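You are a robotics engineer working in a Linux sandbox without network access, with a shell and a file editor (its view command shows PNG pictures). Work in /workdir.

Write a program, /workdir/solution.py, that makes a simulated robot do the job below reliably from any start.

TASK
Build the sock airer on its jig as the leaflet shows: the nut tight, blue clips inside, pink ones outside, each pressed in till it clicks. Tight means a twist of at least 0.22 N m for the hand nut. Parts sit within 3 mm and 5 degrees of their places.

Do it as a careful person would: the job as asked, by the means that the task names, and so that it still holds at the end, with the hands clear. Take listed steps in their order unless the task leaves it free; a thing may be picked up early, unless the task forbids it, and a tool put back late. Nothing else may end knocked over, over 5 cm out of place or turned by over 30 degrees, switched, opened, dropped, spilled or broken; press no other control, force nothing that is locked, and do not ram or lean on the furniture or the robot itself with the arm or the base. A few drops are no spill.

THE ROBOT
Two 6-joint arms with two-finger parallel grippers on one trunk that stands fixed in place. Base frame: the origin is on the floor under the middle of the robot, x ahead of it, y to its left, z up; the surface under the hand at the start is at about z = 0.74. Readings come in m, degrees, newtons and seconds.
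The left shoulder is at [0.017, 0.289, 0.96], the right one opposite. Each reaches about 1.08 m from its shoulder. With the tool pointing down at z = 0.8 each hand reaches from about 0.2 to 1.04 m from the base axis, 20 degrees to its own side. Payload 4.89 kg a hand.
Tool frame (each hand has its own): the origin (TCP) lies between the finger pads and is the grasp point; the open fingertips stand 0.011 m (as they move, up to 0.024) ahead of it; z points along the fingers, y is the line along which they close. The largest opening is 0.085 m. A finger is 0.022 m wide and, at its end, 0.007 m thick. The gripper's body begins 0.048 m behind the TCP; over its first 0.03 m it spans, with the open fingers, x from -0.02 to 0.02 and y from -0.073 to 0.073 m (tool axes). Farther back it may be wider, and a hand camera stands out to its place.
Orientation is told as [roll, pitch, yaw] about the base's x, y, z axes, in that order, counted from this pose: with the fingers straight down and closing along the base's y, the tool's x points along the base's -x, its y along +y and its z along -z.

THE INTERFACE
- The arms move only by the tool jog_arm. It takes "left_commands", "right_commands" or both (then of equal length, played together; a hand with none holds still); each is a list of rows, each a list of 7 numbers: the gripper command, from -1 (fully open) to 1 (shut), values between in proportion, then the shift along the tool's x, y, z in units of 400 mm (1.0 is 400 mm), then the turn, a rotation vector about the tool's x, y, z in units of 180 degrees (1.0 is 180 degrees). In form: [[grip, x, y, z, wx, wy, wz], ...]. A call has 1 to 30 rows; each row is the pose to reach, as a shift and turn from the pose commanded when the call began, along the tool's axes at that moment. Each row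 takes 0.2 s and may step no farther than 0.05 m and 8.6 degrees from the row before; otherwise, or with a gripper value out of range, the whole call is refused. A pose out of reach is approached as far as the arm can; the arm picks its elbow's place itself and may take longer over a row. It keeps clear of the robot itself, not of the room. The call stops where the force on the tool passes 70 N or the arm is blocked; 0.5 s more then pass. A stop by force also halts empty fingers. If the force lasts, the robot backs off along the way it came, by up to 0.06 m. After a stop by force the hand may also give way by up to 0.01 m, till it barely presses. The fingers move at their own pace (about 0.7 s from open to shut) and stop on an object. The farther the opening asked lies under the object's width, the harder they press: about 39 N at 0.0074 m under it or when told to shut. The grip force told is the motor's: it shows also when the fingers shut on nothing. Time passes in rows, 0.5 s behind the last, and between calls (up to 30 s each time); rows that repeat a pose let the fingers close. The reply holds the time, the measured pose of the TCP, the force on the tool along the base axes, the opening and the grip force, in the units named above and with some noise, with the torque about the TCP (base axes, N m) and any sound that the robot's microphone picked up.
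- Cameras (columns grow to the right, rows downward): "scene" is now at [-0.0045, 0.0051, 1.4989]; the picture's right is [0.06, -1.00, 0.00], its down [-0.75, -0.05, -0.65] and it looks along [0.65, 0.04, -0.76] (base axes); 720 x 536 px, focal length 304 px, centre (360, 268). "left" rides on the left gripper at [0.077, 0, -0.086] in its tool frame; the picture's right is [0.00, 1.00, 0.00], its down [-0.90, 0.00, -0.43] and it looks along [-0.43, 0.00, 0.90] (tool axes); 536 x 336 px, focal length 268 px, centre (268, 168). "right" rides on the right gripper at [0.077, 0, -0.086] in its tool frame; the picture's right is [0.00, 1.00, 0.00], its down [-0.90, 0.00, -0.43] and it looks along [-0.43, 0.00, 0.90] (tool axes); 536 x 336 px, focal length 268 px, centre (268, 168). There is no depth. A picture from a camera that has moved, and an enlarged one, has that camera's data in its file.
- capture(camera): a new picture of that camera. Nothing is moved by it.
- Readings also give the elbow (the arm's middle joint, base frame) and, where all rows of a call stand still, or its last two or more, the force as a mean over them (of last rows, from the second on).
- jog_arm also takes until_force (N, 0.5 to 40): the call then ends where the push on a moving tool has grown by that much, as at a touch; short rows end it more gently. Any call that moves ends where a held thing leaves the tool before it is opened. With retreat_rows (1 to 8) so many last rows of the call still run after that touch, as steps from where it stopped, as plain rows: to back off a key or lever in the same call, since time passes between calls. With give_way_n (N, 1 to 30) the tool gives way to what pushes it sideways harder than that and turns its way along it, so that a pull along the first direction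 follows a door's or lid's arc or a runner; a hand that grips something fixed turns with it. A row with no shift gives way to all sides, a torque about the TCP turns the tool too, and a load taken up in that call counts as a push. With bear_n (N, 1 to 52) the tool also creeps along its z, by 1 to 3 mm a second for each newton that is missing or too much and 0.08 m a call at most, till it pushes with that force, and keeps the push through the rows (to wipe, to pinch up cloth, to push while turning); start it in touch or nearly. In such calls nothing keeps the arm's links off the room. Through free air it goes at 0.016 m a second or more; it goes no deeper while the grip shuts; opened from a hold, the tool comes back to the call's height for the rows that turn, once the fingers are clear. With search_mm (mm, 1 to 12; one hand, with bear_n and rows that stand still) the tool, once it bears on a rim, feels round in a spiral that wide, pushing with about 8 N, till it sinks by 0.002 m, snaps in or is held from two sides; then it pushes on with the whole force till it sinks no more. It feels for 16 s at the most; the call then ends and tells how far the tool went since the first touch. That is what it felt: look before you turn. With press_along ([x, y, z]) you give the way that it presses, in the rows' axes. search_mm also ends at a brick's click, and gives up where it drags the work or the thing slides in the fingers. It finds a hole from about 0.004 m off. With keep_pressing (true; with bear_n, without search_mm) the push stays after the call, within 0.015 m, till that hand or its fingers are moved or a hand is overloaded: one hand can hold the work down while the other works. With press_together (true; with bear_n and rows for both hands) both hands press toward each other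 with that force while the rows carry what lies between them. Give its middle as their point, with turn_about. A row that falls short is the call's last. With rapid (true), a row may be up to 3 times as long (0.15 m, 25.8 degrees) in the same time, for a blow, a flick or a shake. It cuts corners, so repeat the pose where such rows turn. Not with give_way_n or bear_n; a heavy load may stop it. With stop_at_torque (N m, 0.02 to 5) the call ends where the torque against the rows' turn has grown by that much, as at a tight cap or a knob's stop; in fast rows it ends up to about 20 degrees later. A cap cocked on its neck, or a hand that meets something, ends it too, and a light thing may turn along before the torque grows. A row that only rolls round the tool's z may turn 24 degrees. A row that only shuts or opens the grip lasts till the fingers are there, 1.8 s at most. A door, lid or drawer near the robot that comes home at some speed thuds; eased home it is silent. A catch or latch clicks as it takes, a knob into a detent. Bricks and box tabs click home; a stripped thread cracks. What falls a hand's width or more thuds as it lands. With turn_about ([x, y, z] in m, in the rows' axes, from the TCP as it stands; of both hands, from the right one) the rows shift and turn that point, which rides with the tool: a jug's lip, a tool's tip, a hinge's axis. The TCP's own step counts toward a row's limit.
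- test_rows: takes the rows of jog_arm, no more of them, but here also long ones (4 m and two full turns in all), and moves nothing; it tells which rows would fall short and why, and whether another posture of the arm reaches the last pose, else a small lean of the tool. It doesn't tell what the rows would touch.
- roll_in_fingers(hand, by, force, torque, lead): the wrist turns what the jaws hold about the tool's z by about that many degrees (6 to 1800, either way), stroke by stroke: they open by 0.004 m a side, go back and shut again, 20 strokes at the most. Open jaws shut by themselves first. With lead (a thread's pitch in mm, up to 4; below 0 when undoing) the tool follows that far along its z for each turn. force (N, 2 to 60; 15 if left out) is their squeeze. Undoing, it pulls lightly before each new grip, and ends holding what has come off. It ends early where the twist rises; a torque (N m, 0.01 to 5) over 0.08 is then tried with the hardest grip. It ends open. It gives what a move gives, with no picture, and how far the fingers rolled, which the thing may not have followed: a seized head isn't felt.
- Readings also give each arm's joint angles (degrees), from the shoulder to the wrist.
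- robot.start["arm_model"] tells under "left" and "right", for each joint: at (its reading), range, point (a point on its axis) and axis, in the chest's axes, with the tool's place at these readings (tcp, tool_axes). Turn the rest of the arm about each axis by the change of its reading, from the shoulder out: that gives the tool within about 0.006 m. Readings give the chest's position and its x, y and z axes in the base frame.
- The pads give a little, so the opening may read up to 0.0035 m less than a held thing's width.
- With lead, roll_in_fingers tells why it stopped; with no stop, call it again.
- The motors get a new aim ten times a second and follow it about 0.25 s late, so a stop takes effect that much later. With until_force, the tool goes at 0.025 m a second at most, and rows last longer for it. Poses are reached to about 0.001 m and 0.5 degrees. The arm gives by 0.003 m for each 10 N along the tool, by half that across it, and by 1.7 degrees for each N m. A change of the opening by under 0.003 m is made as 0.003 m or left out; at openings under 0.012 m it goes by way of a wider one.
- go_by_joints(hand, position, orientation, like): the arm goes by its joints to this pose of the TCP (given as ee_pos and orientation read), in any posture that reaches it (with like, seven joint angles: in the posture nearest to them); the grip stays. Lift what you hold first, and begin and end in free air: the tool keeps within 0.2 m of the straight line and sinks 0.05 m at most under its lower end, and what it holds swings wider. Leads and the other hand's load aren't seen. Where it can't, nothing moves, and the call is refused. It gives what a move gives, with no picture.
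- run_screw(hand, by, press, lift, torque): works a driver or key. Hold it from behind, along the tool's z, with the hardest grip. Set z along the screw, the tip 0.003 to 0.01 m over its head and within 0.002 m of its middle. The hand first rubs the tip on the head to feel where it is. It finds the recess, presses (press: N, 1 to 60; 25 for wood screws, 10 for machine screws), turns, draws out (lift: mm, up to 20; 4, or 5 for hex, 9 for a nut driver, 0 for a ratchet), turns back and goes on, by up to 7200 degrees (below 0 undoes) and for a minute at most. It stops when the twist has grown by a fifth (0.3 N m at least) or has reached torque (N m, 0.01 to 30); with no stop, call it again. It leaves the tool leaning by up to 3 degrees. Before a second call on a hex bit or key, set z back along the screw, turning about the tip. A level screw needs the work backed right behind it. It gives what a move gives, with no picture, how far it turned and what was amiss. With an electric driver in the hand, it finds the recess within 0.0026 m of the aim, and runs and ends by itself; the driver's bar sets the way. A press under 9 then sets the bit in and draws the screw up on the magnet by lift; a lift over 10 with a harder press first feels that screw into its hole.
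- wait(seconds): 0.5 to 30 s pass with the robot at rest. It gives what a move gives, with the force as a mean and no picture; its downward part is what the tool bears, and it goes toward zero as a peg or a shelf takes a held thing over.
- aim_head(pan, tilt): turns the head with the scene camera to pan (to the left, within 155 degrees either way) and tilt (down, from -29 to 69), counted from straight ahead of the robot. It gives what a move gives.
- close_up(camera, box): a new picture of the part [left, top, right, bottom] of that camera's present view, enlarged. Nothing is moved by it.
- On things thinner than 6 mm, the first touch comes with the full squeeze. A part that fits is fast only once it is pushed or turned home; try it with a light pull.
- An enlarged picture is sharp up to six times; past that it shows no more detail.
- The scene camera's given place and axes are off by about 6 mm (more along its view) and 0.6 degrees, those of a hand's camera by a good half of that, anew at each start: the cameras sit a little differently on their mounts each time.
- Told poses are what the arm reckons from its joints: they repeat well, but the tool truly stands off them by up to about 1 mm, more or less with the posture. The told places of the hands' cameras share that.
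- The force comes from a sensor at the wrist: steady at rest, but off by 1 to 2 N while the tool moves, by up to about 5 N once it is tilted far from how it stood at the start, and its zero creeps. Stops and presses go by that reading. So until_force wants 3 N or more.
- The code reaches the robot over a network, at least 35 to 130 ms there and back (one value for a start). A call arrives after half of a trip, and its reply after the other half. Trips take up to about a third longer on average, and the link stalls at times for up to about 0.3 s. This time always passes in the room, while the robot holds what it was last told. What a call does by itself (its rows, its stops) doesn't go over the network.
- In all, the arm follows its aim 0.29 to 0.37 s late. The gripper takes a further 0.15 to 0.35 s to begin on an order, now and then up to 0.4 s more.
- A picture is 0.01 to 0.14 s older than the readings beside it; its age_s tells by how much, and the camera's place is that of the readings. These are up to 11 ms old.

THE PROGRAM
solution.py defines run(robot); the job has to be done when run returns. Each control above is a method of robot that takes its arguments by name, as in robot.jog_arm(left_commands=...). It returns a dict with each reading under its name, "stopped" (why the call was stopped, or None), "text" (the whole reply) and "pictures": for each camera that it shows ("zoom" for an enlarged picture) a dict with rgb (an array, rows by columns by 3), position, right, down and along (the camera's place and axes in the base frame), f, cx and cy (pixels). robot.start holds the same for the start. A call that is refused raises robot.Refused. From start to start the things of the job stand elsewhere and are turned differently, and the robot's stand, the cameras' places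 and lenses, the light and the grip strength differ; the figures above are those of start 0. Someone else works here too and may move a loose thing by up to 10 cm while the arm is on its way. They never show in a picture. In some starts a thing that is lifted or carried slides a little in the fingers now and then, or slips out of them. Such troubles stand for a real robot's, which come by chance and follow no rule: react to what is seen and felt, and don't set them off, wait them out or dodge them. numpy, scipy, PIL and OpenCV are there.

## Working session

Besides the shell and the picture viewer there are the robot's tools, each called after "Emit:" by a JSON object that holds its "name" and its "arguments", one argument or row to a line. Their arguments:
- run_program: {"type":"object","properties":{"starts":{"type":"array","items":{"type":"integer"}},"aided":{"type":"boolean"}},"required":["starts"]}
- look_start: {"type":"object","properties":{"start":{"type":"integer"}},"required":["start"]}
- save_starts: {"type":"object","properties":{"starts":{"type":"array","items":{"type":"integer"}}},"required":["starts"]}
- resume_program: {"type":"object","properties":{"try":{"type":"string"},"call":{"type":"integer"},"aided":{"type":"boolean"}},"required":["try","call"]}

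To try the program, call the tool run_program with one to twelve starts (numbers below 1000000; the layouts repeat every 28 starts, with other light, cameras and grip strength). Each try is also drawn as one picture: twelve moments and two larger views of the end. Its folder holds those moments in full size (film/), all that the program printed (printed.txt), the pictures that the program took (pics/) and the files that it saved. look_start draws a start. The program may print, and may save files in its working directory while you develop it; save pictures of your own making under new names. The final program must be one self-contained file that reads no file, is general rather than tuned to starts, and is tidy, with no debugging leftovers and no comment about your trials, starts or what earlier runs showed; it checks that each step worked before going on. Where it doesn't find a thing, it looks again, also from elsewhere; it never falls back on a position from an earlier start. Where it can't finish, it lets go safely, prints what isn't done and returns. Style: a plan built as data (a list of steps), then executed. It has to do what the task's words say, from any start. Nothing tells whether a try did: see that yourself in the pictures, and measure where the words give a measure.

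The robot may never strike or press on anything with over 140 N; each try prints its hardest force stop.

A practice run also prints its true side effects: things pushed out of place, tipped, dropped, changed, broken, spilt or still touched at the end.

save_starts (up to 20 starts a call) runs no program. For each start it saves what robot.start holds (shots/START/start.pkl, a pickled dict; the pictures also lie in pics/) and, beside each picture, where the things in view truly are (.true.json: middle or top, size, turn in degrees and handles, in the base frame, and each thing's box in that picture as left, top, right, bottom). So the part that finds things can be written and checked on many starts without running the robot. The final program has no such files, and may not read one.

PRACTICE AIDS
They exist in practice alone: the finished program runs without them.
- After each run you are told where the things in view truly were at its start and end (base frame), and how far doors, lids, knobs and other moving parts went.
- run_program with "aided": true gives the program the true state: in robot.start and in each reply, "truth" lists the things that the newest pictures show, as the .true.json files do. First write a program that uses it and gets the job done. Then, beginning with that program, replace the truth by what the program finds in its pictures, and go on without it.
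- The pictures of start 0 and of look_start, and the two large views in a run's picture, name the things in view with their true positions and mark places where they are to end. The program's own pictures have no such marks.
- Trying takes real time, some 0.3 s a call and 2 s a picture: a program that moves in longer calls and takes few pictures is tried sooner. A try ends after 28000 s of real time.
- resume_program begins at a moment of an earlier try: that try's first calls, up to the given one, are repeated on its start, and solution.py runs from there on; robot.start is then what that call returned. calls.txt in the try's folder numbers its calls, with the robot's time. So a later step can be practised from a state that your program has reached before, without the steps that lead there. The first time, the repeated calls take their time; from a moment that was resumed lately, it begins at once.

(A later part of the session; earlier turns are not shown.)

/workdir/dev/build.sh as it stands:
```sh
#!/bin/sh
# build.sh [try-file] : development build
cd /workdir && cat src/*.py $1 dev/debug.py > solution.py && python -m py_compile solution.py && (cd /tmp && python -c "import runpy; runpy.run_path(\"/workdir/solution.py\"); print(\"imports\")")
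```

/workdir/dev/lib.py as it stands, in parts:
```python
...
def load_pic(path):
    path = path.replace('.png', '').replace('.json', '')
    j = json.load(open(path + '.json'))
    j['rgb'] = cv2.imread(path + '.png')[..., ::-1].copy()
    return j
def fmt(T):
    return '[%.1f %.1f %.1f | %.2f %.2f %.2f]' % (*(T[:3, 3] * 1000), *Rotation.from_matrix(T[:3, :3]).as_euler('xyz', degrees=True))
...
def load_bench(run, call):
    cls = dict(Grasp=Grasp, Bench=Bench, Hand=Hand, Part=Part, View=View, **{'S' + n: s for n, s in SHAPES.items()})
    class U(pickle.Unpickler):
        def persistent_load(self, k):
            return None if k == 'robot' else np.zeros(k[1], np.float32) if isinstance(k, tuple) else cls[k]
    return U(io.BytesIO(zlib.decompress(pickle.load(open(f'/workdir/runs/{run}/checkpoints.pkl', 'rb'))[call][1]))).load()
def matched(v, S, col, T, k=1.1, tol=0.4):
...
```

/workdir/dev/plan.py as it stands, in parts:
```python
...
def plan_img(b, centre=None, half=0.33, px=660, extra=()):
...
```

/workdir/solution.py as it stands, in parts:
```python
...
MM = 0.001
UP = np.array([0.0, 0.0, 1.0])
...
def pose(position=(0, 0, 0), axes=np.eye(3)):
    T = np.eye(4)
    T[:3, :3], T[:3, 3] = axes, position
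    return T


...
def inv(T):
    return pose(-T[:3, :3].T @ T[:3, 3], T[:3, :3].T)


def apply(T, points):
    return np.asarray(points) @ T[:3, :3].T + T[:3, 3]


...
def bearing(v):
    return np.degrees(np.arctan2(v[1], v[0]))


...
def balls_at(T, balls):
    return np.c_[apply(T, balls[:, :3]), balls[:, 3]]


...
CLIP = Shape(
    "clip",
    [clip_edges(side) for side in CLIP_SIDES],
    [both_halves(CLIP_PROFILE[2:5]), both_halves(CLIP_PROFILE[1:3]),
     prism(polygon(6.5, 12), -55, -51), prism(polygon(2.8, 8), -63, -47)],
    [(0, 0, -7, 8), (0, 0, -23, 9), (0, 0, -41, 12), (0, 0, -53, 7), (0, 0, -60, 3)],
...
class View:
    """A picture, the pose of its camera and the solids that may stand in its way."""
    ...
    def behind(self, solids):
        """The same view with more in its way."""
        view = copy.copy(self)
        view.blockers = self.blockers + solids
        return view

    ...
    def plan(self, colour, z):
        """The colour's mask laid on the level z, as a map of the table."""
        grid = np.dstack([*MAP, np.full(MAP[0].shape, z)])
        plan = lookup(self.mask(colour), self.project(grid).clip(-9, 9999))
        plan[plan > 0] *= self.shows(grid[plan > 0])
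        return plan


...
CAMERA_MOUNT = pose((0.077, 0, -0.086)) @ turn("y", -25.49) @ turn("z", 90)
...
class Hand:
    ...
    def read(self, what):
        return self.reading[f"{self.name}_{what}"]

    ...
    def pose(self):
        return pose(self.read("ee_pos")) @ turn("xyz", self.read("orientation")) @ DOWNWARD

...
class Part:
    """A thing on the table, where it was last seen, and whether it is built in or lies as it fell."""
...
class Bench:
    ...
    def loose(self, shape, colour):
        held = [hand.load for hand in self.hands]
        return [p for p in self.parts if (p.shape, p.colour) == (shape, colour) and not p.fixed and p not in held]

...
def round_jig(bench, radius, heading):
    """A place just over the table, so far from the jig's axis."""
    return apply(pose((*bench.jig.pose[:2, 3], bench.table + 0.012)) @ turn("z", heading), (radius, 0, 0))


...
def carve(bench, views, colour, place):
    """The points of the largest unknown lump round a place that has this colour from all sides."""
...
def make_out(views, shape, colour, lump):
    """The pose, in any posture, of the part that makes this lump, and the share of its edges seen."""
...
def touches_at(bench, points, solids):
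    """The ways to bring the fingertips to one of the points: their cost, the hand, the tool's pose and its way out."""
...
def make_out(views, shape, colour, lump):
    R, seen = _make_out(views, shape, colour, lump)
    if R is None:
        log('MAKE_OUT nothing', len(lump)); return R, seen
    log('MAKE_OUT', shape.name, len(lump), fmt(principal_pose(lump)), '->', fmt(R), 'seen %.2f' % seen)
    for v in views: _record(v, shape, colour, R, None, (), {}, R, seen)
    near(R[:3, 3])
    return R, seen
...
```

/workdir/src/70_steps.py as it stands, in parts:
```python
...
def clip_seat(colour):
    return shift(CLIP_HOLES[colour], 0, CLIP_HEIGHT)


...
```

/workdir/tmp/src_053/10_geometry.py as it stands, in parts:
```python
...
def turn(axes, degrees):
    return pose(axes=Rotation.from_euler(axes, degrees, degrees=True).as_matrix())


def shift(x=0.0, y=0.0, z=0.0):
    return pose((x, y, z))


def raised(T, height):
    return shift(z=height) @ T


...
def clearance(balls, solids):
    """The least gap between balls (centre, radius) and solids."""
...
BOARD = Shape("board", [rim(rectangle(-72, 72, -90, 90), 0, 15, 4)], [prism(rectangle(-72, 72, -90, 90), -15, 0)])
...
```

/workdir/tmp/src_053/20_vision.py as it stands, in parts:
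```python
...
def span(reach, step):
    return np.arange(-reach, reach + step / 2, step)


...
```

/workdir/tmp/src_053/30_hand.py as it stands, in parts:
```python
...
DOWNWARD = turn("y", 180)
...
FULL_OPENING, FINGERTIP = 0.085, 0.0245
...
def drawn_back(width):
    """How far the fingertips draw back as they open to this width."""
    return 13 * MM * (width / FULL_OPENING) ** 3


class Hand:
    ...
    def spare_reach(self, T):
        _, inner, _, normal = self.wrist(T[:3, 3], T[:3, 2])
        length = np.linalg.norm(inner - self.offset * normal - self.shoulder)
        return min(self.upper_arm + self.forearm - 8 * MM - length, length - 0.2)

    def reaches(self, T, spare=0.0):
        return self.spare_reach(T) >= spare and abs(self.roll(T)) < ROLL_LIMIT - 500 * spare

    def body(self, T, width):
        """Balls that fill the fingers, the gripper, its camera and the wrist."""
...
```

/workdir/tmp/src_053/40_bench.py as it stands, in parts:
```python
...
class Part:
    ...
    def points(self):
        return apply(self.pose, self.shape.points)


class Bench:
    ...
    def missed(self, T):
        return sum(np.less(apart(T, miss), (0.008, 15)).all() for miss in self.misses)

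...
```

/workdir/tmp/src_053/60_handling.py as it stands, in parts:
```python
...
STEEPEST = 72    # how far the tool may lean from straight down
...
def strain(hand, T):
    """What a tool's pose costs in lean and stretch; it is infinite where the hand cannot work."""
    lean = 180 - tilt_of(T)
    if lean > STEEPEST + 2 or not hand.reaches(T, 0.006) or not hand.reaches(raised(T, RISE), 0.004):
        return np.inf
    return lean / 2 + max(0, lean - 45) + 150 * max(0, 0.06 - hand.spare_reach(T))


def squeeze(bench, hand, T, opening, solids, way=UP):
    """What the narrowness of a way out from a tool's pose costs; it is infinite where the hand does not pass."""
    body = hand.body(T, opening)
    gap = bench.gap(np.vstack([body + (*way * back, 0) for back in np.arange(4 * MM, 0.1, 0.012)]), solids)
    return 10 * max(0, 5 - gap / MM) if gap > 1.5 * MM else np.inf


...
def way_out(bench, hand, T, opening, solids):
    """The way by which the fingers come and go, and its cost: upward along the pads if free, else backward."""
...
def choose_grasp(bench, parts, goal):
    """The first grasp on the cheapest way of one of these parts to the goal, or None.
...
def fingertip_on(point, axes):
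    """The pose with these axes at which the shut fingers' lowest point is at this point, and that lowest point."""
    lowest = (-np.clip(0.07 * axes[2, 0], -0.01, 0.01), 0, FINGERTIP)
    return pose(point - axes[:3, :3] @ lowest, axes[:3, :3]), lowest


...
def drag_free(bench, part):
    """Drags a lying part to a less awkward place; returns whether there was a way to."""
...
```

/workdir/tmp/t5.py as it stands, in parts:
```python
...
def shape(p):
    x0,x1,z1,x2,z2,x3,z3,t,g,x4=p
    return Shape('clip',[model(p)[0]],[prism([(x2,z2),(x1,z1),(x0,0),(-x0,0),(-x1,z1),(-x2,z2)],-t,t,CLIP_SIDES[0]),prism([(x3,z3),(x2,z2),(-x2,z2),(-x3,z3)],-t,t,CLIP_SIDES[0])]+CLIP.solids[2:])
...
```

```bash
cd /workdir; ls -d runs/*_start{21,49,77,105,133,161,189,217} 2>/dev/null; cat dev/plan.py; cat tmp/cover.py; dev/build.sh
```

```text
runs/037_start77
runs/039_start105
runs/055_start161
# top view of a bench: plan(b) -> image
def plan_img(b, centre=None, half=0.33, px=660, extra=()):
    c = b.jig.pose[:2, 3] if centre is None else np.array(centre)
    im = np.full((px, px, 3), 255, np.uint8)
    def P(p): p = np.atleast_2d(p); return np.c_[(c[1] - p[:, 1]) / half * px / 2 + px / 2, (c[0] - p[:, 0]) / half * px / 2 + px / 2]
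    col = dict(green=(0, 160, 0), blue=(255, 0, 0), pink=(200, 0, 255), yellow=(0, 200, 230), wood=(60, 120, 160))
    cv2.polylines(im, [P(b.jig.pose[:2, 3] + polygon(0.144, 60)).astype(np.int32)], True, (0, 0, 0))
    if b.leaflet is not None:
        for u in P(apply(b.leaflet, LEAFLET.edges[:, :3])): cv2.circle(im, tuple(u.astype(int)), 1, (100, 100, 100), -1)
    if len(b.ground): cv2.polylines(im, [P(np.array(b.ground)).astype(np.int32)], True, (200, 200, 200))
    for p in b.parts:
        for u in P(apply(p.pose, p.shape.edges[:, :3])): cv2.circle(im, tuple(u.astype(int)), 1, col.get(p.colour, (0, 0, 0)), -1)
    for pts, cl in extra:
        for u in P(pts): cv2.circle(im, tuple(u.astype(int)), 3, cl, -1)
    return im
# coverage of lying clips near the jig
import os; os.environ['OMP_NUM_THREADS']='1'; os.environ['OPENBLAS_NUM_THREADS']='1'
exec(open('/workdir/dev/lib.py').read())
import time,sys
def drag(bench,touches,step,solids):
    steps = [pose(step * k) for k in np.linspace(0, 1, 12)]
    for c, hand, T, way in sorted(touches, key=lambda touch: touch[0])[:40]:
        if all(strain(hand, step @ T) + squeeze(bench, hand, step @ T, 0, solids, way) < np.inf for step in steps):
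            return True
    return False
rng=np.random.default_rng(int(sys.argv[1]))
cases=(('039_start97',383),('039_start89',791),('039_start104',345),('039_start105',406),('039_start108',427),('039_start85',497),('039_start99',368),('039_start88',358))
for it in range(int(sys.argv[2])):
    run,call=cases[it%len(cases)]
    b=load_bench(run,call)
    for p in b.loose(CLIP,'blue')+b.loose(CLIP,'pink'):
        if p.fallen: b.parts.remove(p)
    toward=bearing((b.loose(BOARD,'wood')[0].pose-b.jig.pose)[:3,3])
    while True:
        r,h,yaw=rng.uniform(0.10,0.2),toward+rng.normal(0,60),rng.uniform(0,360)
        c=round_jig(b,r,h); c[2]=b.table+0.0063
        T=pose(c)@turn('z',yaw)@turn('x',90)@shift(z=0.031)
        if clearance(balls_at(T,CLIP.balls),b.solids())>-2*MM: break
    p=Part(CLIP,'pink',T); p.fallen=True; b.parts.append(p); t=time.time()
    g=choose_grasp(b,[p],b.built['arm',3].pose@clip_seat('pink'))
    res='grasp%.0f'%g.cost if g else 'drag' if drag_free(b,p) else 'NONE'
    print(run,call,'%.4f %.2f %.2f'%(r,(h+180)%360-180,yaw),res,'%.0fs'%(time.time()-t),flush=True)
imports
```

Emit:
{"name": "run_program", "arguments": {
  "starts": [161],
  "aided": true
}}

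```text
start 161: the program ran to its end; ended at 1302 s after 643 calls; force stops 0; side effects: none; picture: runs/056_start161/film.png
truly, at the start (base frame, m): airer arm middle [0.959, 0.124, 0.747], turned -45.0 degrees; airer arm middle [0.642, 0.331, 0.747], turned -42.0 degrees; airer arm middle [0.748, 0.535, 0.747], turned 102.0 degrees; airer arm middle [0.593, 0.518, 0.747], turned -32.0 degrees; airer arm middle [0.714, 0.432, 0.747], turned 12.0 degrees; airer arm middle [0.81, 0.382, 0.747], turned 88.0 degrees; sock clip middle [0.905, -0.231, 0.778], turned 7.0 degrees; sock clip middle [0.853, -0.237, 0.778], turned 7.0 degrees; sock clip middle [0.796, -0.198, 0.778], turned 7.0 degrees; sock clip middle [0.899, -0.186, 0.778], turned 7.0 degrees; sock clip middle [0.785, -0.107, 0.778], turned 7.0 degrees; sock clip middle [0.79, -0.152, 0.778], turned 7.0 degrees; sock clip middle [0.837, -0.1, 0.778], turned 7.0 degrees; sock clip middle [0.848, -0.192, 0.778], turned 7.0 degrees; sock clip middle [0.894, -0.14, 0.778], turned 7.0 degrees; sock clip middle [0.842, -0.146, 0.778], turned 7.0 degrees
truly, at the end (base frame, m): airer arm middle [0.725, -0.031, 0.825], turned -90.0 degrees; airer arm middle [0.795, 0.009, 0.825], turned -29.0 degrees; airer arm middle [0.655, 0.01, 0.825], turned -150.0 degrees; airer arm middle [0.655, 0.09, 0.825], turned 151.0 degrees; airer arm middle [0.725, 0.131, 0.825], turned 90.0 degrees; airer arm middle [0.795, 0.09, 0.825], turned 30.0 degrees; sock clip middle [0.657, 0.011, 0.854], turned 30.0 degrees; sock clip middle [0.658, 0.089, 0.854], turned -29.0 degrees; sock clip middle [0.792, 0.089, 0.854], turned 30.0 degrees; sock clip middle [0.725, 0.128, 0.854], turned 90.0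 degrees; sock clip middle [0.725, -0.028, 0.854], turned 91.0 degrees; sock clip middle [0.793, 0.011, 0.854], turned -29.0 degrees; sock clip middle [0.84, -0.016, 0.854], turned -29.0 degrees; sock clip middle [0.61, -0.016, 0.854], turned 30.0 degrees; sock clip middle [0.611, 0.115, 0.854], turned -29.0 degrees; sock clip middle [0.725, 0.182, 0.854], turned 90.0 degrees
The airer is built.
```

```bash
cd /workdir && cp tmp/solution_055.py solution.py && cat > tmp/c161.py <<'EOF'
exec(open('/workdir/dev/lib.py').read()); exec(open('/workdir/dev/plan.py').read())
C=pickle.load(open('runs/056_start161/checkpoints.pkl','rb'))
print([(k,v[0]) for k,v in C.items()][-12:])
call=[k for k,v in C.items() if 'pink clip 6' in v[0]][0]
b=load_bench('056_start161',call); h=b.hands[1]
views=[]
for n in (390,392,394,396,398):
    p=load_pic(f'runs/055_start161/pics/{n}_zoom')
    v=View(p,h.grey)
    cam=v.camera@inv(CAMERA_MOUNT)@h.mount
    v=View(p,h.grey,cam,[]).behind(b.solids(margin=1*MM)); v.picture=p; views.append(v)
place=round_jig(b,0.14,-10)
lump=carve(b,views,'pink',place); print(len(lump),lump.mean(0))
T,seen=make_out(views,CLIP,'pink',lump); print(fmt(T),seen,b.table,fmt(b.jig.pose))
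c=apply(T,CLIP.points).mean(0)-b.jig.pose[:3,3]; print(np.linalg.norm(c[:2]),bearing(c))
pickle.dump((call,T),open('tmp/c161.pkl','wb'))
p=Part(CLIP,'pink',T); p.fallen=True; b.parts=[q for q in b.parts if q not in b.loose(CLIP,'pink')]+[p]
solids, balls = b.solids([p]), balls_at(p.pose, p.shape.balls)
tops = np.array([ball[:3] + UP * ball[3] for ball in balls if ball[3] > 5 * MM])
print(np.linalg.norm((tops-b.jig.pose[:3,3])[:,:2],axis=1))
print(len(list(touches_at(b,tops,solids))))
cv2.imwrite('tmp/a.png',plan_img(b))
EOF
python tmp/c161.py
```

```text
[(281, 'fit blue clip 3'), (296, 'fit blue clip 4'), (311, 'fit blue clip 5'), (329, 'fit blue clip 6'), (361, 'fit pink clip 1'), (377, 'fit pink clip 2'), (393, 'fit pink clip 3'), (407, 'fit pink clip 4'), (421, 'fit pink clip 5'), (437, 'fit pink clip 6'), (452, 'straighten the arms'), (634, 'check the clips')]
834 [0.866 0.038 0.754]
[859.6 56.4 739.4 | 92.36 0.96 -177.21] 0.7815533980582524 0.73969950363145 [726.2 50.4 817.7 | 0.00 0.00 -30.83]
0.13503561887588805 -5.723930264141998
[0.134 0.136 0.14  0.144]
0
```

View /workdir/tmp/a.png

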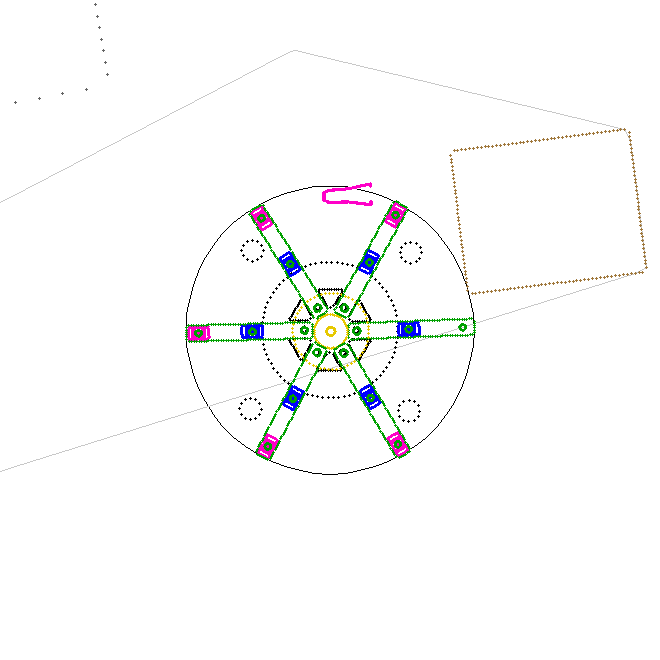

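```bash
cd /workdir && cat > tmp/c161b.py <<'EOF'
exec(open('/workdir/dev/lib.py').read()); exec(open('/workdir/dev/plan.py').read())
call,T=pickle.load(open('tmp/c161.pkl','rb'))
for call in (377,437):
    b=load_bench('056_start161',call)
    p=Part(CLIP,'pink',raised(T,0.006)); p.fallen=True
    if call==437: b.parts=[q for q in b.parts if q not in b.loose(CLIP,'pink')]
    b.parts.append(p)
    solids, balls = b.solids([p]), balls_at(p.pose, p.shape.balls)
    tops = np.array([ball[:3] + UP * ball[3] for ball in balls if ball[3] > 5 * MM])
    print(call,'touches',len(list(touches_at(b,tops,solids))))
    res=[]
    for k,point in enumerate(tops):
      for hand in b.hands:
        for heading in range(0,360,10):
          for lean in range(0,81,8):
            for roll in range(0,360,30):
                A=turn('ZYZ',(heading,lean,roll))@DOWNWARD
                P,_=fingertip_on(point,A)
                if not hand.reaches(P,0.0): continue
                gap=b.gap(hand.body(raised(P,0.004),0),solids)
                res.append((gap,hand.spare_reach(P),k,hand.name,heading,lean,roll))
    res.sort(reverse=True)
    print(len(res),sum(r[0]>0.0015 for r in res))
    for r in res[:25]: print('  gap %.1f spare %.1f'%(r[0]*1e3,r[1]*1e3),r[2:])
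EOF
time python tmp/c161b.py
```

```text
377 touches 0
18814 0
  gap -3.3 spare 57.2 (3, 'right', 280, 56, 210)
  gap -3.3 spare 56.0 (0, 'left', 80, 72, 330)
  gap -3.3 spare 19.9 (3, 'right', 290, 48, 210)
  gap -3.3 spare 19.9 (3, 'right', 290, 48, 30)
  gap -3.8 spare 60.8 (3, 'right', 280, 56, 240)
  gap -3.8 spare 6.0 (3, 'right', 290, 48, 300)
  gap -4.1 spare 13.7 (0, 'left', 70, 64, 330)
  gap -5.0 spare 14.4 (3, 'right', 290, 56, 30)
  gap -5.0 spare 14.4 (3, 'right', 290, 56, 210)
  gap -5.1 spare 60.3 (3, 'right', 280, 48, 240)
  gap -5.1 spare 60.3 (3, 'right', 280, 48, 60)
  gap -5.7 spare 13.7 (0, 'left', 70, 64, 150)
  gap -6.0 spare 96.6 (3, 'right', 270, 56, 240)
  gap -6.0 spare 12.5 (2, 'right', 290, 56, 210)
  gap -6.0 spare 12.5 (2, 'right', 290, 56, 30)
  gap -6.6 spare 9.1 (3, 'right', 290, 40, 120)
  gap -6.6 spare 9.1 (3, 'right', 290, 40, 300)
  gap -6.8 spare 26.6 (3, 'right', 290, 40, 240)
  gap -6.8 spare 26.6 (3, 'right', 290, 40, 60)
  gap -6.8 spare 60.8 (3, 'right', 280, 56, 60)
  gap -7.0 spare 58.7 (2, 'right', 280, 56, 60)
  gap -7.0 spare 58.7 (2, 'right', 280, 56, 240)
  gap -7.3 spare 3.5 (2, 'right', 290, 48, 300)
  gap -7.3 spare 3.5 (2, 'right', 290, 48, 120)
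  gap -7.3 spare 42.9 (3, 'right', 280, 48, 300)
437 touches 0
18814 8
  gap 6.5 spare 5.3 (3, 'right', 290, 64, 30)
  gap 4.0 spare 55.4 (3, 'right', 280, 64, 30)
  gap 3.2 spare 0.4 (3, 'right', 290, 56, 120)
  gap 3.2 spare 0.4 (3, 'right', 290, 56, 300)
  gap 3.0 spare 17.6 (3, 'right', 290, 56, 60)
  gap 2.7 spare 14.4 (3, 'right', 290, 56, 30)
  gap 2.7 spare 14.4 (3, 'right', 290, 56, 210)
  gap 2.1 spare 0.5 (3, 'right', 290, 64, 0)
  gap 0.2 spare 7.3 (2, 'right', 290, 64, 60)
  gap 0.1 spare 8.5 (3, 'right', 290, 56, 90)
  gap 0.1 spare 8.5 (3, 'right', 290, 56, 270)
  gap 0.0 spare 4.1 (2, 'right', 290, 64, 30)
  gap -0.2 spare 52.0 (3, 'right', 280, 56, 90)
  gap -0.2 spare 52.0 (3, 'right', 280, 56, 270)
  gap -0.3 spare 4.1 (2, 'right', 290, 64, 210)
  gap -0.3 spare 14.3 (3, 'right', 290, 48, 90)
  gap -0.3 spare 14.3 (3, 'right', 290, 48, 270)
  gap -1.0 spare 43.4 (3, 'right', 280, 56, 120)
  gap -1.0 spare 43.4 (3, 'right', 280, 56, 300)
  gap -1.1 spare 1.7 (1, 'right', 290, 64, 30)
  gap -1.1 spare 93.9 (3, 'right', 270, 64, 30)
  gap -1.2 spare 60.8 (3, 'right', 280, 56, 60)
  gap -1.2 spare 60.8 (3, 'right', 280, 56, 240)
  gap -1.5 spare 6.0 (3, 'right', 290, 48, 120)
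  gap -1.5 spare 6.0 (3, 'right', 290, 48, 300)
real	1m10.849s
user	1m10.999s
sys	0m0.044s
```

```bash
cd /workdir && nproc && cat > tmp/cover2.py <<'EOF'
import os; os.environ['OMP_NUM_THREADS']='1'; os.environ['OPENBLAS_NUM_THREADS']='1'
exec(open('/workdir/dev/lib.py').read())
import time,sys
MODE=0
def touches_at(bench, points, solids):
    if MODE==0: A=[(turn("ZY", a) @ DOWNWARD,0) for a in itertools.product(range(0,360,30),span(STEEPEST,9))]
    elif MODE==1: A=[(turn("ZYZ", a) @ DOWNWARD,0) for a in itertools.product(range(0,360,10),(48,56,64,72),range(0,360,30))]
    else: A=[(turn("ZYZ", a) @ DOWNWARD,0.06) for a in itertools.product(range(0,360,10),(48,56,64,72),(0,-10,10,170,180,190))]
    for point,hand,(axes,w) in itertools.product(points,bench.hands,A):
      for side in ((0,) if not w else (-1,1)):
        if side*axes[2,1]>0.01: continue
        lowest=np.array((-np.clip(0.07 * axes[2, 0], -0.01, 0.01), side*(w/2+0.003), FINGERTIP-drawn_back(w)))
        T=pose(point - axes[:3, :3] @ lowest, axes[:3, :3])
        cost = strain(hand, T) + 300 * np.linalg.norm(point - points.mean(0))
        if cost < np.inf:
            way, narrow = way_out(bench, hand, T, w, solids)
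            if narrow < np.inf:
                yield cost + narrow + 50 * bench.missed(T), hand, T, way, w
def drag(bench,touches,step,solids):
    steps = [pose(step * k) for k in np.linspace(0, 1, 12)]
    for c, hand, T, way, w in sorted(touches, key=lambda touch: touch[0])[:40]:
        if all(strain(hand, step @ T) + squeeze(bench, hand, step @ T, w, solids, way) < np.inf for step in steps):
            return True
    return False
def trial(b,T):
    global MODE
    p=Part(CLIP,'pink',T); p.fallen=True; b.parts.append(p); t=time.time()
    g=choose_grasp(b,[p],b.built['arm',3].pose@clip_seat('pink'))
    if g: return 'grasp'
    res=[]
    for MODE in (0,1,2):
        p.pose=T; b.misses=[]
        if p not in b.parts: b.parts.append(p)
        ok=drag_free(b,p); res.append('%d:%s'%(MODE,'drag' if ok else 'NONE'))
        if ok and MODE==0: break
    return ' '.join(res)+' %.0fs'%(time.time()-t)
if sys.argv[1]=='161':
    call,T=pickle.load(open('tmp/c161.pkl','rb')); b=load_bench('056_start161',437)
    b.parts=[q for q in b.parts if q not in b.loose(CLIP,'pink')]
    print(trial(b,raised(T,0.006))); sys.exit()
rng=np.random.default_rng(int(sys.argv[1]))
runs=sorted(os.path.basename(r) for r in glob.glob('runs/053_start*'))
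for it in range(int(sys.argv[2])):
    run=runs[rng.integers(len(runs))]
    C=pickle.load(open(f'runs/{run}/checkpoints.pkl','rb'))
    call=[k for k,v in C.items() if 'pink clip 6' in v[0]][0]
    b=load_bench(run,call)
    b.parts=[q for q in b.parts if q not in b.loose(CLIP,'pink')]
    toward=bearing((b.loose(BOARD,'wood')[0].pose-b.jig.pose)[:3,3])
    while True:
        r,h,yaw=rng.uniform(0.10,0.16),toward+rng.normal(0,60),rng.uniform(0,360)
        c=round_jig(b,r,h); c[2]=b.table+0.0063
        T=pose(c)@turn('z',yaw)@turn('x',90)@shift(z=0.031)
        if clearance(balls_at(T,CLIP.balls),b.solids())>-2*MM: break
    print(run,call,'%.4f %.2f %.2f'%(r,(h+180)%360-180,yaw),trial(b,T),flush=True)
EOF
python tmp/cover2.py 161
```

```text
2
0:NONE 1:drag 2:drag 240s
```

```bash
cd /workdir && (timeout 2400 python tmp/cover2.py 1 40 > tmp/cov2_1.txt 2>&1 & timeout 2400 python tmp/cover2.py 2 40 > tmp/cov2_2.txt 2>&1 & wait); cat tmp/cov2_?.txt
```

```text
Still running in the background as job /tmp/bash_jobs.1000/ad7fff15d6fa (pid 16587).
```

```bash
cd /workdir && cat tmp/cov2_?.txt
```

```text
053_start206 383 0.1246 -68.78 9.92 grasp
053_start207 486 0.1452 -58.83 118.70 0:drag 50s
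053_start206 383 0.1450 -107.19 174.67 grasp
053_start216 368 0.1588 139.31 260.92 grasp
053_start204 370 0.1166 -75.83 349.17 grasp
053_start207 486 0.1466 30.94 330.23 0:drag 52s
053_start206 383 0.1317 170.46 22.45 0:drag 206s
053_start198 375 0.1307 -62.89 53.25 0:drag 45s
053_start207 486 0.1410 -72.38 68.98 grasp
053_start216 368 0.1481 -88.10 29.36 grasp
053_start203 390 0.1517 -101.74 169.89 grasp
053_start90 419 0.1164 -73.10 232.46 0:drag 102s
053_start204 370 0.1501 -76.67 77.48 grasp
053_start210 435 0.1384 -20.17 346.92 0:drag 71s
053_start90 419 0.1289 -94.19 152.18 grasp
053_start201 409 0.1354 -95.76 242.45 0:drag 91s
053_start206 383 0.1147 -79.04 76.20 0:drag 100s
053_start96 401 0.1499 -48.87 297.18 0:drag 50s
053_start206 383 0.1225 -63.92 248.88 0:drag 92s
053_start201 409 0.1107 -95.58 2.10 grasp
053_start209 384 0.1228 176.66 235.39 grasp
053_start204 370 0.1486 -15.52 195.72 grasp
053_start90 419 0.1598 28.86 92.47 grasp
053_start203 390 0.1044 -91.88 274.73 0:NONE 1:NONE 2:NONE 90s
053_start203 390 0.1077 -99.71 151.53 grasp
053_start210 435 0.1504 -157.23 131.40 grasp
053_start204 370 0.1475 -99.24 214.92 grasp
053_start206 383 0.1551 -147.68 180.13 grasp
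053_start207 486 0.1293 -4.21 47.77 0:NONE 1:drag 2:NONE 158s
053_start198 375 0.1579 -15.03 106.28 0:NONE 1:drag 2:NONE 102s
053_start90 419 0.1179 -101.12 33.09 grasp
053_start204 370 0.1360 -20.00 67.64 grasp
053_start90 419 0.1165 -109.57 202.42 0:drag 121s
053_start198 375 0.1090 -84.76 240.95 0:drag 76s
053_start96 401 0.1380 -69.18 245.90 0:drag 88s
053_start206 383 0.1307 -70.82 279.20 0:drag 47s
053_start96 401 0.1555 21.50 249.75 0:drag 49s
053_start204 370 0.1064 -178.94 72.69 grasp
053_start206 383 0.1244 -100.84 213.64 0:drag 79s
053_start90 419 0.1517 -101.65 321.21 grasp
053_start206 383 0.1498 -155.40 249.31 grasp
053_start209 384 0.1203 -111.92 77.84 0:drag 111s
053_start204 370 0.1539 -15.70 138.63 0:drag 136s
053_start201 409 0.1584 31.52 275.72 0:drag 60s
053_start216 368 0.1118 -19.13 65.23 0:NONE 1:drag 2:drag 262s
053_start205 499 0.1362 157.63 7.17 0:drag 145s
```

```bash
cd /workdir; kill -- -$(cat /tmp/bash_jobs.1000/ad7fff15d6fa/pid) 2>/dev/null; cat tmp/cov2_?.txt | wc -l; grep -h NONE tmp/cov2_?.txt; cp -r src tmp/src_055; cat dev/ed.py; grep -n "fingertip_on\|touches_at\|drag_free\|BOARD_HALVES" src/*.py; cat dev/drop_rim.py; cat dev/try_under.py; sed -n 1,200p dev/debug.py
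```

```text
61
053_start203 390 0.1044 -91.88 274.73 0:NONE 1:NONE 2:NONE 90s
053_start207 486 0.1293 -4.21 47.77 0:NONE 1:drag 2:NONE 158s
053_start198 375 0.1579 -15.03 106.28 0:NONE 1:drag 2:NONE 102s
053_start209 384 0.1235 -0.18 302.84 0:NONE 1:drag 2:NONE 191s
053_start216 368 0.1296 -8.24 102.77 0:NONE 1:drag 2:NONE 243s
053_start207 486 0.1266 -12.59 325.80 0:NONE 1:NONE 2:NONE 97s
053_start216 368 0.1118 -19.13 65.23 0:NONE 1:drag 2:drag 262s
053_start90 419 0.1060 -168.13 175.86 0:NONE 1:drag 2:drag 431s
def sub(path, old, new, n=1):
    path = '/workdir/' + path
    s = open(path).read(); assert s.count(old) == n, (path, old, s.count(old)); open(path, 'w').write(s.replace(old, new))
def between(path, a, b, new):
    path = '/workdir/' + path
    s = open(path).read(); assert s.count(a) == 1, (a, s.count(a)); i = s.index(a); j = len(s) if b is None else s.index(b, i + 1)
    open(path, 'w').write(s[:i] + new + s[j:])
G, V, H, B, P, K, S = ['src/' + n for n in ('10_geometry.py', '20_vision.py', '30_hand.py', '40_bench.py', '50_parts.py', '60_handling.py', '70_steps.py')]
src/10_geometry.py:265:BOARD_HEIGHT, BOARD_HALVES = 15 * MM, (72 * MM, 90 * MM)
src/60_handling.py:427:def fingertip_on(point, axes):
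src/60_handling.py:433:def touches_at(bench, points, solids):
src/60_handling.py:436:        T, _ = fingertip_on(point, turn("ZY", (heading, lean)) @ DOWNWARD)
src/60_handling.py:468:def drag_free(bench, part):
src/60_handling.py:473:    touches, options = list(touches_at(bench, tops, solids)), []
src/60_handling.py:496:    touches = touches_at(bench, apply(boards[0].pose, BOARD_GAPS), bench.solids(boards))
src/60_handling.py:515:        if not grasp and any(drag_free(bench, part) for part in on_jig):
src/60_handling.py:522:            if any(drag_free(bench, part) for part in parts if part not in standing):
src/70_steps.py:120:    over, lowest = fingertip_on(clip.pose[:3, 3] + UP * 0.006, clip.pose @ inv(bench.grasp.hold))


# ---- practice only: let go of some clips beside the jig's rim
_fetch = fetch
_DROP = dict(n=0)
def fetch(bench, shape, colour, goal):
    hand, way = _fetch(bench, shape, colour, goal)
    if 'rng' not in _DROP:
        _DROP['rng'] = rng = np.random.default_rng(int(abs(np.sum(hand.robot.start['pictures']['scene']['position'])) * 1e5) + 1)
        _DROP['at'] = {int(rng.integers(0, 6)), int(rng.integers(7, 10)), int(rng.integers(11, 14))}
    if shape is CLIP:
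        _DROP['n'] += 1
        if _DROP['n'] - 1 in _DROP['at']:
            toward = bearing((bench.loose(BOARD, 'wood')[0].pose - bench.jig.pose)[:3, 3])
            for _ in range(30):
                c = round_jig(bench, _DROP['rng'].uniform(.16, .175), toward + _DROP['rng'].normal(0, 60))
                T = pose((*c[:2], goal[2, 3] + 0.02), (goal @ way)[:3, :3]) @ inv(hand.hold)
                if hand.reaches(T, .006) and bench.room(hand, [T]) > .006:
                    bench.go(hand, T); hand.grip(0.03); hand.pause(); hand.grip(0)
                    raise Trouble('practice drop')
    return hand, way


def run(robot):
    bench = restore(robot)
    find_posts(bench)
    for p in list(bench.parts):
        if p.fallen and not p.fixed: bench.forget(p)
    first = [s[0] for s in PLAN].index(CKPT_LABEL)
    for step in PLAN[first:first + (3 if 'pink' in CKPT_LABEL else 1)]:
        for _ in range(3):
            if attempt(bench, *step): break
            attempt(bench, "free the hands", recover)
        else: return
    clear_hands(bench)


# ---- development hooks
import pickle, time, warnings
warnings.filterwarnings('ignore', 'Gimbal')
np.set_printoptions(suppress=True, precision=2, linewidth=200)
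DBG = dict(n=0, views=[], fits=[], quiet=False)
_log = open('log.txt', 'w')
def log(*a):
    print(*a, file=_log); _log.flush()
def fmt(T):
    return '[%.1f %.1f %.1f | %.2f %.2f %.2f]' % (*(T[:3, 3] * 1000), *Rotation.from_matrix(T[:3, :3]).as_euler('xyz', degrees=True))
_vinit = View.__init__
def _init(self, picture, *a, **k):
    _vinit(self, picture, *a, **k); self.picture = picture
View.__init__ = _init
_fit = fit
def fit(views, shape, colour, T, play, *a, **k):
    R, seen = _fit(views, shape, colour, T, play, *a, **k)
    if len(views) > 1: return R, seen
    _record(views[0], shape, colour, T, play, a, k, R, seen)
    return R, seen
def _record(self, shape, colour, T, play, a, k, R, seen):
    DBG['n'] += 1
    pts = self.edges(shape, R)[0]
    log('  fit', DBG['n'], shape.name, colour, fmt(R), 'seen %.2f of %d' % (seen, len(pts)), 'f %.0f' % self.f)
    if not any(v is self.picture for v in DBG['views']): DBG['views'].append(self.picture)
    DBG['fits'].append(dict(n=DBG['n'], picture=self.picture, grey=self.grey, camera=self.camera, blockers=self.blockers, shape=shape.name, colour=colour, T=T, play=play, a=a, k=k, R=R, seen=seen))
_make_out = make_out
def make_out(views, shape, colour, lump):
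    R, seen = _make_out(views, shape, colour, lump)
    if R is None:
        log('MAKE_OUT nothing', len(lump)); return R, seen
    log('MAKE_OUT', shape.name, len(lump), fmt(principal_pose(lump)), '->', fmt(R), 'seen %.2f' % seen)
    for v in views: _record(v, shape, colour, R, None, (), {}, R, seen)
    near(R[:3, 3])
    return R, seen
def near(p):
    for t in DBG.get('truth') or []:
        if np.linalg.norm(np.subtract(t['centre'], p)) < 0.045: log('   TRUTH', t['name'], t['centre'], t['yaw'], 'tilt', t.get('tilt'), t['foot_top_z'])
_play = Hand.play
def _play2(self, path, **o):
    r = _play(self, path, **o)
    if DBG['quiet'] and not r: return r
    extra = [l for l in self.reading['text'].split('\n') if not l.startswith(('t:', 'left_', 'right_', 'left j', 'right j', 'chest', 'head'))]
    log('    t%.1f' % self.reading['t'], self.name[0], len(path), o or '', self.read('ee_pos'), self.read('orientation'), 'F', self.read('ft_force'), 'w', self.read('grip_width'), self.read('finger_force'), ' | '.join(extra)[:400].replace("the force on the tool changed by as much as was asked; the commanded pose now lies on the row's line, as far along as the tool got", 'touch'))
    return r
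Hand.play = _play2
_settle = Hand.settle
def _settle2(self, goal, key=(0, 0, 0)):
    n = self.robot.calls; DBG['quiet'] = True
    try: _settle(self, goal, key)
    finally: DBG['quiet'] = False
    log('    settle x%d' % (self.robot.calls - n), self.read('ee_pos'), self.read('orientation'), 'key err', 1000 * (apply(self.pose, key) - apply(goal, key)), 'ang %.2f' % apart(self.pose, goal)[1])
Hand.settle = _settle2
_solve = solve_mount
def solve_mount(views, poses, level=None):
    j, m = _solve(views, poses, level); log('MOUNT jig', fmt(j), 'err', fmt(m), len(views)); return j, m
def _wrap(name, before=None, after=None):
    f = globals()[name]
    def g(*a, **k):
        if before: log(name.upper(), before(*a, **k))
        r = f(*a, **k)
        if after: log(name.upper(), '->', after(r, *a, **k))
        return r
    globals()[name] = g
_wrap('take_stock', after=lambda r, b, v, *a: ' '.join('%s%d' % (c[0] + s.name[0], len(b.loose(s, c))) for s, c in [*COUNTS, (BOARD, 'wood')]))
def fmt_grasp(g):
    return 'cost %.0f %s %s at %s tool %s hold %s rolls %.0f %.0f spare %.3f %.3f' % (g.cost, g.hand.name, g.part, fmt(g.part.pose), fmt(g.tool @ DOWNWARD), fmt(g.hold @ DOWNWARD), g.hand.roll(g.tool), g.hand.roll(g.goal @ inv(g.hold)), g.hand.spare_reach(g.tool), g.hand.spare_reach(g.goal @ inv(g.hold)))
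_wrap('choose_grasp', after=lambda r, *a, **k: r and fmt_grasp(r) + ('' if r.final else (' STAGED OFFER ' if r.for_other else ' STAGED ') + fmt(r.goal)) + (' WAY %s' % r.way if r.way[2] < .99 else ''))
_wrap('drag_free', before=lambda b, p: fmt(p.pose), after=lambda r, b, p: '%s %s' % (r, fmt(p.pose)))
_wrap('drag_board', before=lambda b, p: fmt(p.pose), after=lambda r, b, p: r)
_wrap('hand_over', before=lambda *a: '', after=lambda r, *a: fmt_grasp(r))
_wrap('find_posts', after=lambda r, b: fmt(b.parts[-1].pose))
_wrap('skews', after=lambda r, b: r * 1000)
_wrap('put_aside', before=lambda b, h: str(h.load))
_wrap('press_home', before=lambda b, c: str(c))
_wrap('examine', before=lambda b, s, c, p: '%s %s' % (c, p * 1000))
_wrap('measure_leaflet', before=lambda b: b.leaflet is not None and fmt(b.leaflet), after=lambda r, b: '%s %s' % (b.leaflet is not None and fmt(b.leaflet), b.doubt))
_wrap('carve', after=lambda r, *a: len(r))
_wrap('lookout', after=lambda r, b, h, base, over, m: 1000 * apply(inv(over), r[:3, 3]))
_wrap('measure_hold', before=None, after=lambda r, h, *a: fmt(h.hold @ DOWNWARD) + ' key %s' % (apply(h.hold, h.load.shape.key) * 1000))
_wrap('pick', after=lambda r, b, g: 'moved' if not g.hand.load else fmt(g.hand.hold @ DOWNWARD) + ' key %s' % (apply(g.hand.hold, g.part.shape.key) * 1000))
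_wrap('line_up', after=lambda r, b, h, base, seat, *a, **k: 'in seat frame %s key err %s' % (fmt(inv(base.pose @ seat) @ h.pose @ h.hold), 1000 * (apply(inv(base.pose @ seat) @ h.pose @ h.hold, h.load.shape.key) - h.load.shape.key)))
_wrap('engage', after=lambda r, b, h, base, seat, *a: fmt(inv(base.pose @ seat) @ h.pose @ h.hold))
_wrap('survey', after=lambda r, b: 'hub %.2f ' % np.mean([bearing(apply(inv(b.home @ SLOTS[k]) @ b.built['arm', k].pose, ARM.key)) for k in range(6)]) + ' '.join('(x%.1f y%.1f a%.1f)' % (*(1000 * (apply(inv(b.home @ arm_seat(k)) @ b.built['arm', k].pose, (.051, 0, 0)) - (.051, 0, 0)))[:2], bearing((inv(b.home @ arm_seat(k)) @ b.built['arm', k].pose)[:3, 0])) for k in range(6)))
def odd():
    for t in DBG.get('truth') or []:
        if t.get('tilt', 0) > 2 or .748 < t['foot_top_z'][0] < .816 or t['foot_top_z'][0] > .823: log('   TRUTH', t['name'], t['centre'], t['yaw'], 'tilt', t.get('tilt'), t['foot_top_z'])
_tinit = Trouble.__init__
def _t2(self, *a):
    _tinit(self, *a); log('TROUBLE', *a); odd()
Trouble.__init__ = _t2
import io, zlib, base64
_CK = {}
_CLS = dict(Grasp=Grasp, Bench=Bench, Hand=Hand, Part=Part, View=View, **{'S' + s.name: s for s in list(globals().values()) if isinstance(s, Shape)})
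class _Robot:
    def __init__(self, robot): self._r = robot; self.calls = globals().get('CKPT_CALL', 0)
    def __getattr__(self, name):
        f = getattr(self._r, name)
        if name in ('start', 'Refused'): return f
        def g(**k):
            self.calls += 1
            r = f(**k)
            if name not in ('jog_arm', 'capture', 'close_up', 'wait', 'aim_head'):
                log('    CALL', name, k, ' | '.join(l for l in r['text'].split('\n') if not l.startswith(('t:', 'left_', 'right_', 'left j', 'right j', 'chest', 'head'))), *[r.get(k.get('hand', 'left') + '_' + w) for w in ('ee_pos', 'orientation', 'ft_force', 'wrist_torque', 'grip_width')])
            if r.get('truth'): DBG['truth'] = r['truth']
            return r
        return g
def checkpoint(bench, label):
    class P(pickle.Pickler):
        def persistent_id(self, o):
            if isinstance(o, _Robot): return 'robot'
            if isinstance(o, np.ndarray) and o.size > 100000: return ('zeros', o.shape)
            for k, v in _CLS.items():
                if v is o: return k
    f = io.BytesIO(); P(f, protocol=2).dump(bench)
    _CK[bench.robot.calls] = (label, zlib.compress(f.getvalue())); log('CHECKPOINT', bench.robot.calls, label)
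    pickle.dump(_CK, open('checkpoints.pkl', 'wb'))
def restore(robot):
    class U(pickle.Unpickler):
        def persistent_load(self, k):
            return robot if k == 'robot' else np.zeros(k[1], np.float32) if isinstance(k, tuple) else _CLS[k]
    bench = U(io.BytesIO(zlib.decompress(base64.b64decode(CKPT)))).load()
    r = robot.wait(seconds=0.5)
    for h in bench.hands: h.reading = r
    return bench
def final_truth(robot):
    b = DBG.get('bench')
    if not (b and DBG.get('truth') and b.home is not None): return
    robot.capture(camera='scene')
    rows = []
    for t in DBG['truth']:
        p = apply(inv(b.home), t['centre']); k = int(np.round(bearing(p) / 60)) % 6
        q = apply(inv(SLOTS[k]), p) * 1000; yaw = (t['yaw'] - bearing((b.home @ SLOTS[k])[:3, 0]) + 90) % 180 - 90
        rows.append((t['name'], round(q[0] / 20), k, '%s%d(%.0f %.1f %.0f y%.0f t%s)' % (t['name'][-4:].strip(), k, *q, yaw, t.get('tilt', 0))))
    log('FINAL', ' '.join(r[-1] for r in sorted(rows)))
def _step(name, action):
    def g(b, *a):
        DBG['bench'] = b
        checkpoint(b, name); return action(b, *a)
    return g
PLAN = [(s[0], _step(s[0], globals()[s[1].__name__]), *s[2:]) for s in PLAN]
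_run = run
def run(robot):
    robot = _Robot(robot)
    t0 = time.time(); c0 = time.process_time()
    try:
        _run(robot)
        final_truth(robot)
    except Exception as e:
        import traceback; log(traceback.format_exc()); print('CRASH', repr(e))
    finally:
        log('REAL %.0f s, cpu %.0f s' % (time.time() - t0, time.process_time() - c0))
        for p in DBG['views']:
            if 'png' not in p: p['png'] = cv2.imencode('.jpg', p['rgb'][..., ::-1], [cv2.IMWRITE_JPEG_QUALITY, 96, cv2.IMWRITE_JPEG_SAMPLING_FACTOR, cv2.IMWRITE_JPEG_SAMPLING_FACTOR_444])[1]
        slim = {id(p): {k: v for k, v in p.items() if k != 'rgb'} for p in DBG['views']}
        pickle.dump([dict(f, picture=slim[id(f['picture'])], blockers=[b.astype(np.float32) for b in f['blockers']]) for f in DBG['fits']], open('fits.pkl', 'wb'))
def _held_truth(h):
    c = apply(h.load_pose, (0, 0, -0.0315 if h.load.shape is CLIP else -0.005))
    ts = sorted(DBG.get('truth') or [], key=lambda t: np.linalg.norm(t['centre'] - c))[:1]
    for t in ts:
        return 'err(tool) %s tilt true %s est %.1f foot err %.1f' % (1000 * (t['centre'] - c) @ h.pose[:3, :3], t.get('tilt'), tilt_of(h.load_pose), 1000 * (t['foot_top_z'][0] - apply(h.load_pose, h.load.shape.key)[2]))
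_wrap('measure_hold', after=lambda r, h, *a: _held_truth(h))
_hold_txt = lambda h: fmt(h.hold @ DOWNWARD) + ' key %s' % (apply(h.hold, h.load.shape.key) * 1000)
_wrap('gauge_clip', before=lambda b, h, g: _hold_txt(h), after=lambda r, b, h, g: _hold_txt(h) + ' ' + _held_truth(h))
_wrap('clip_unmoved', after=lambda r, h, v: '%s %s' % (r, _hold_txt(h)))
```

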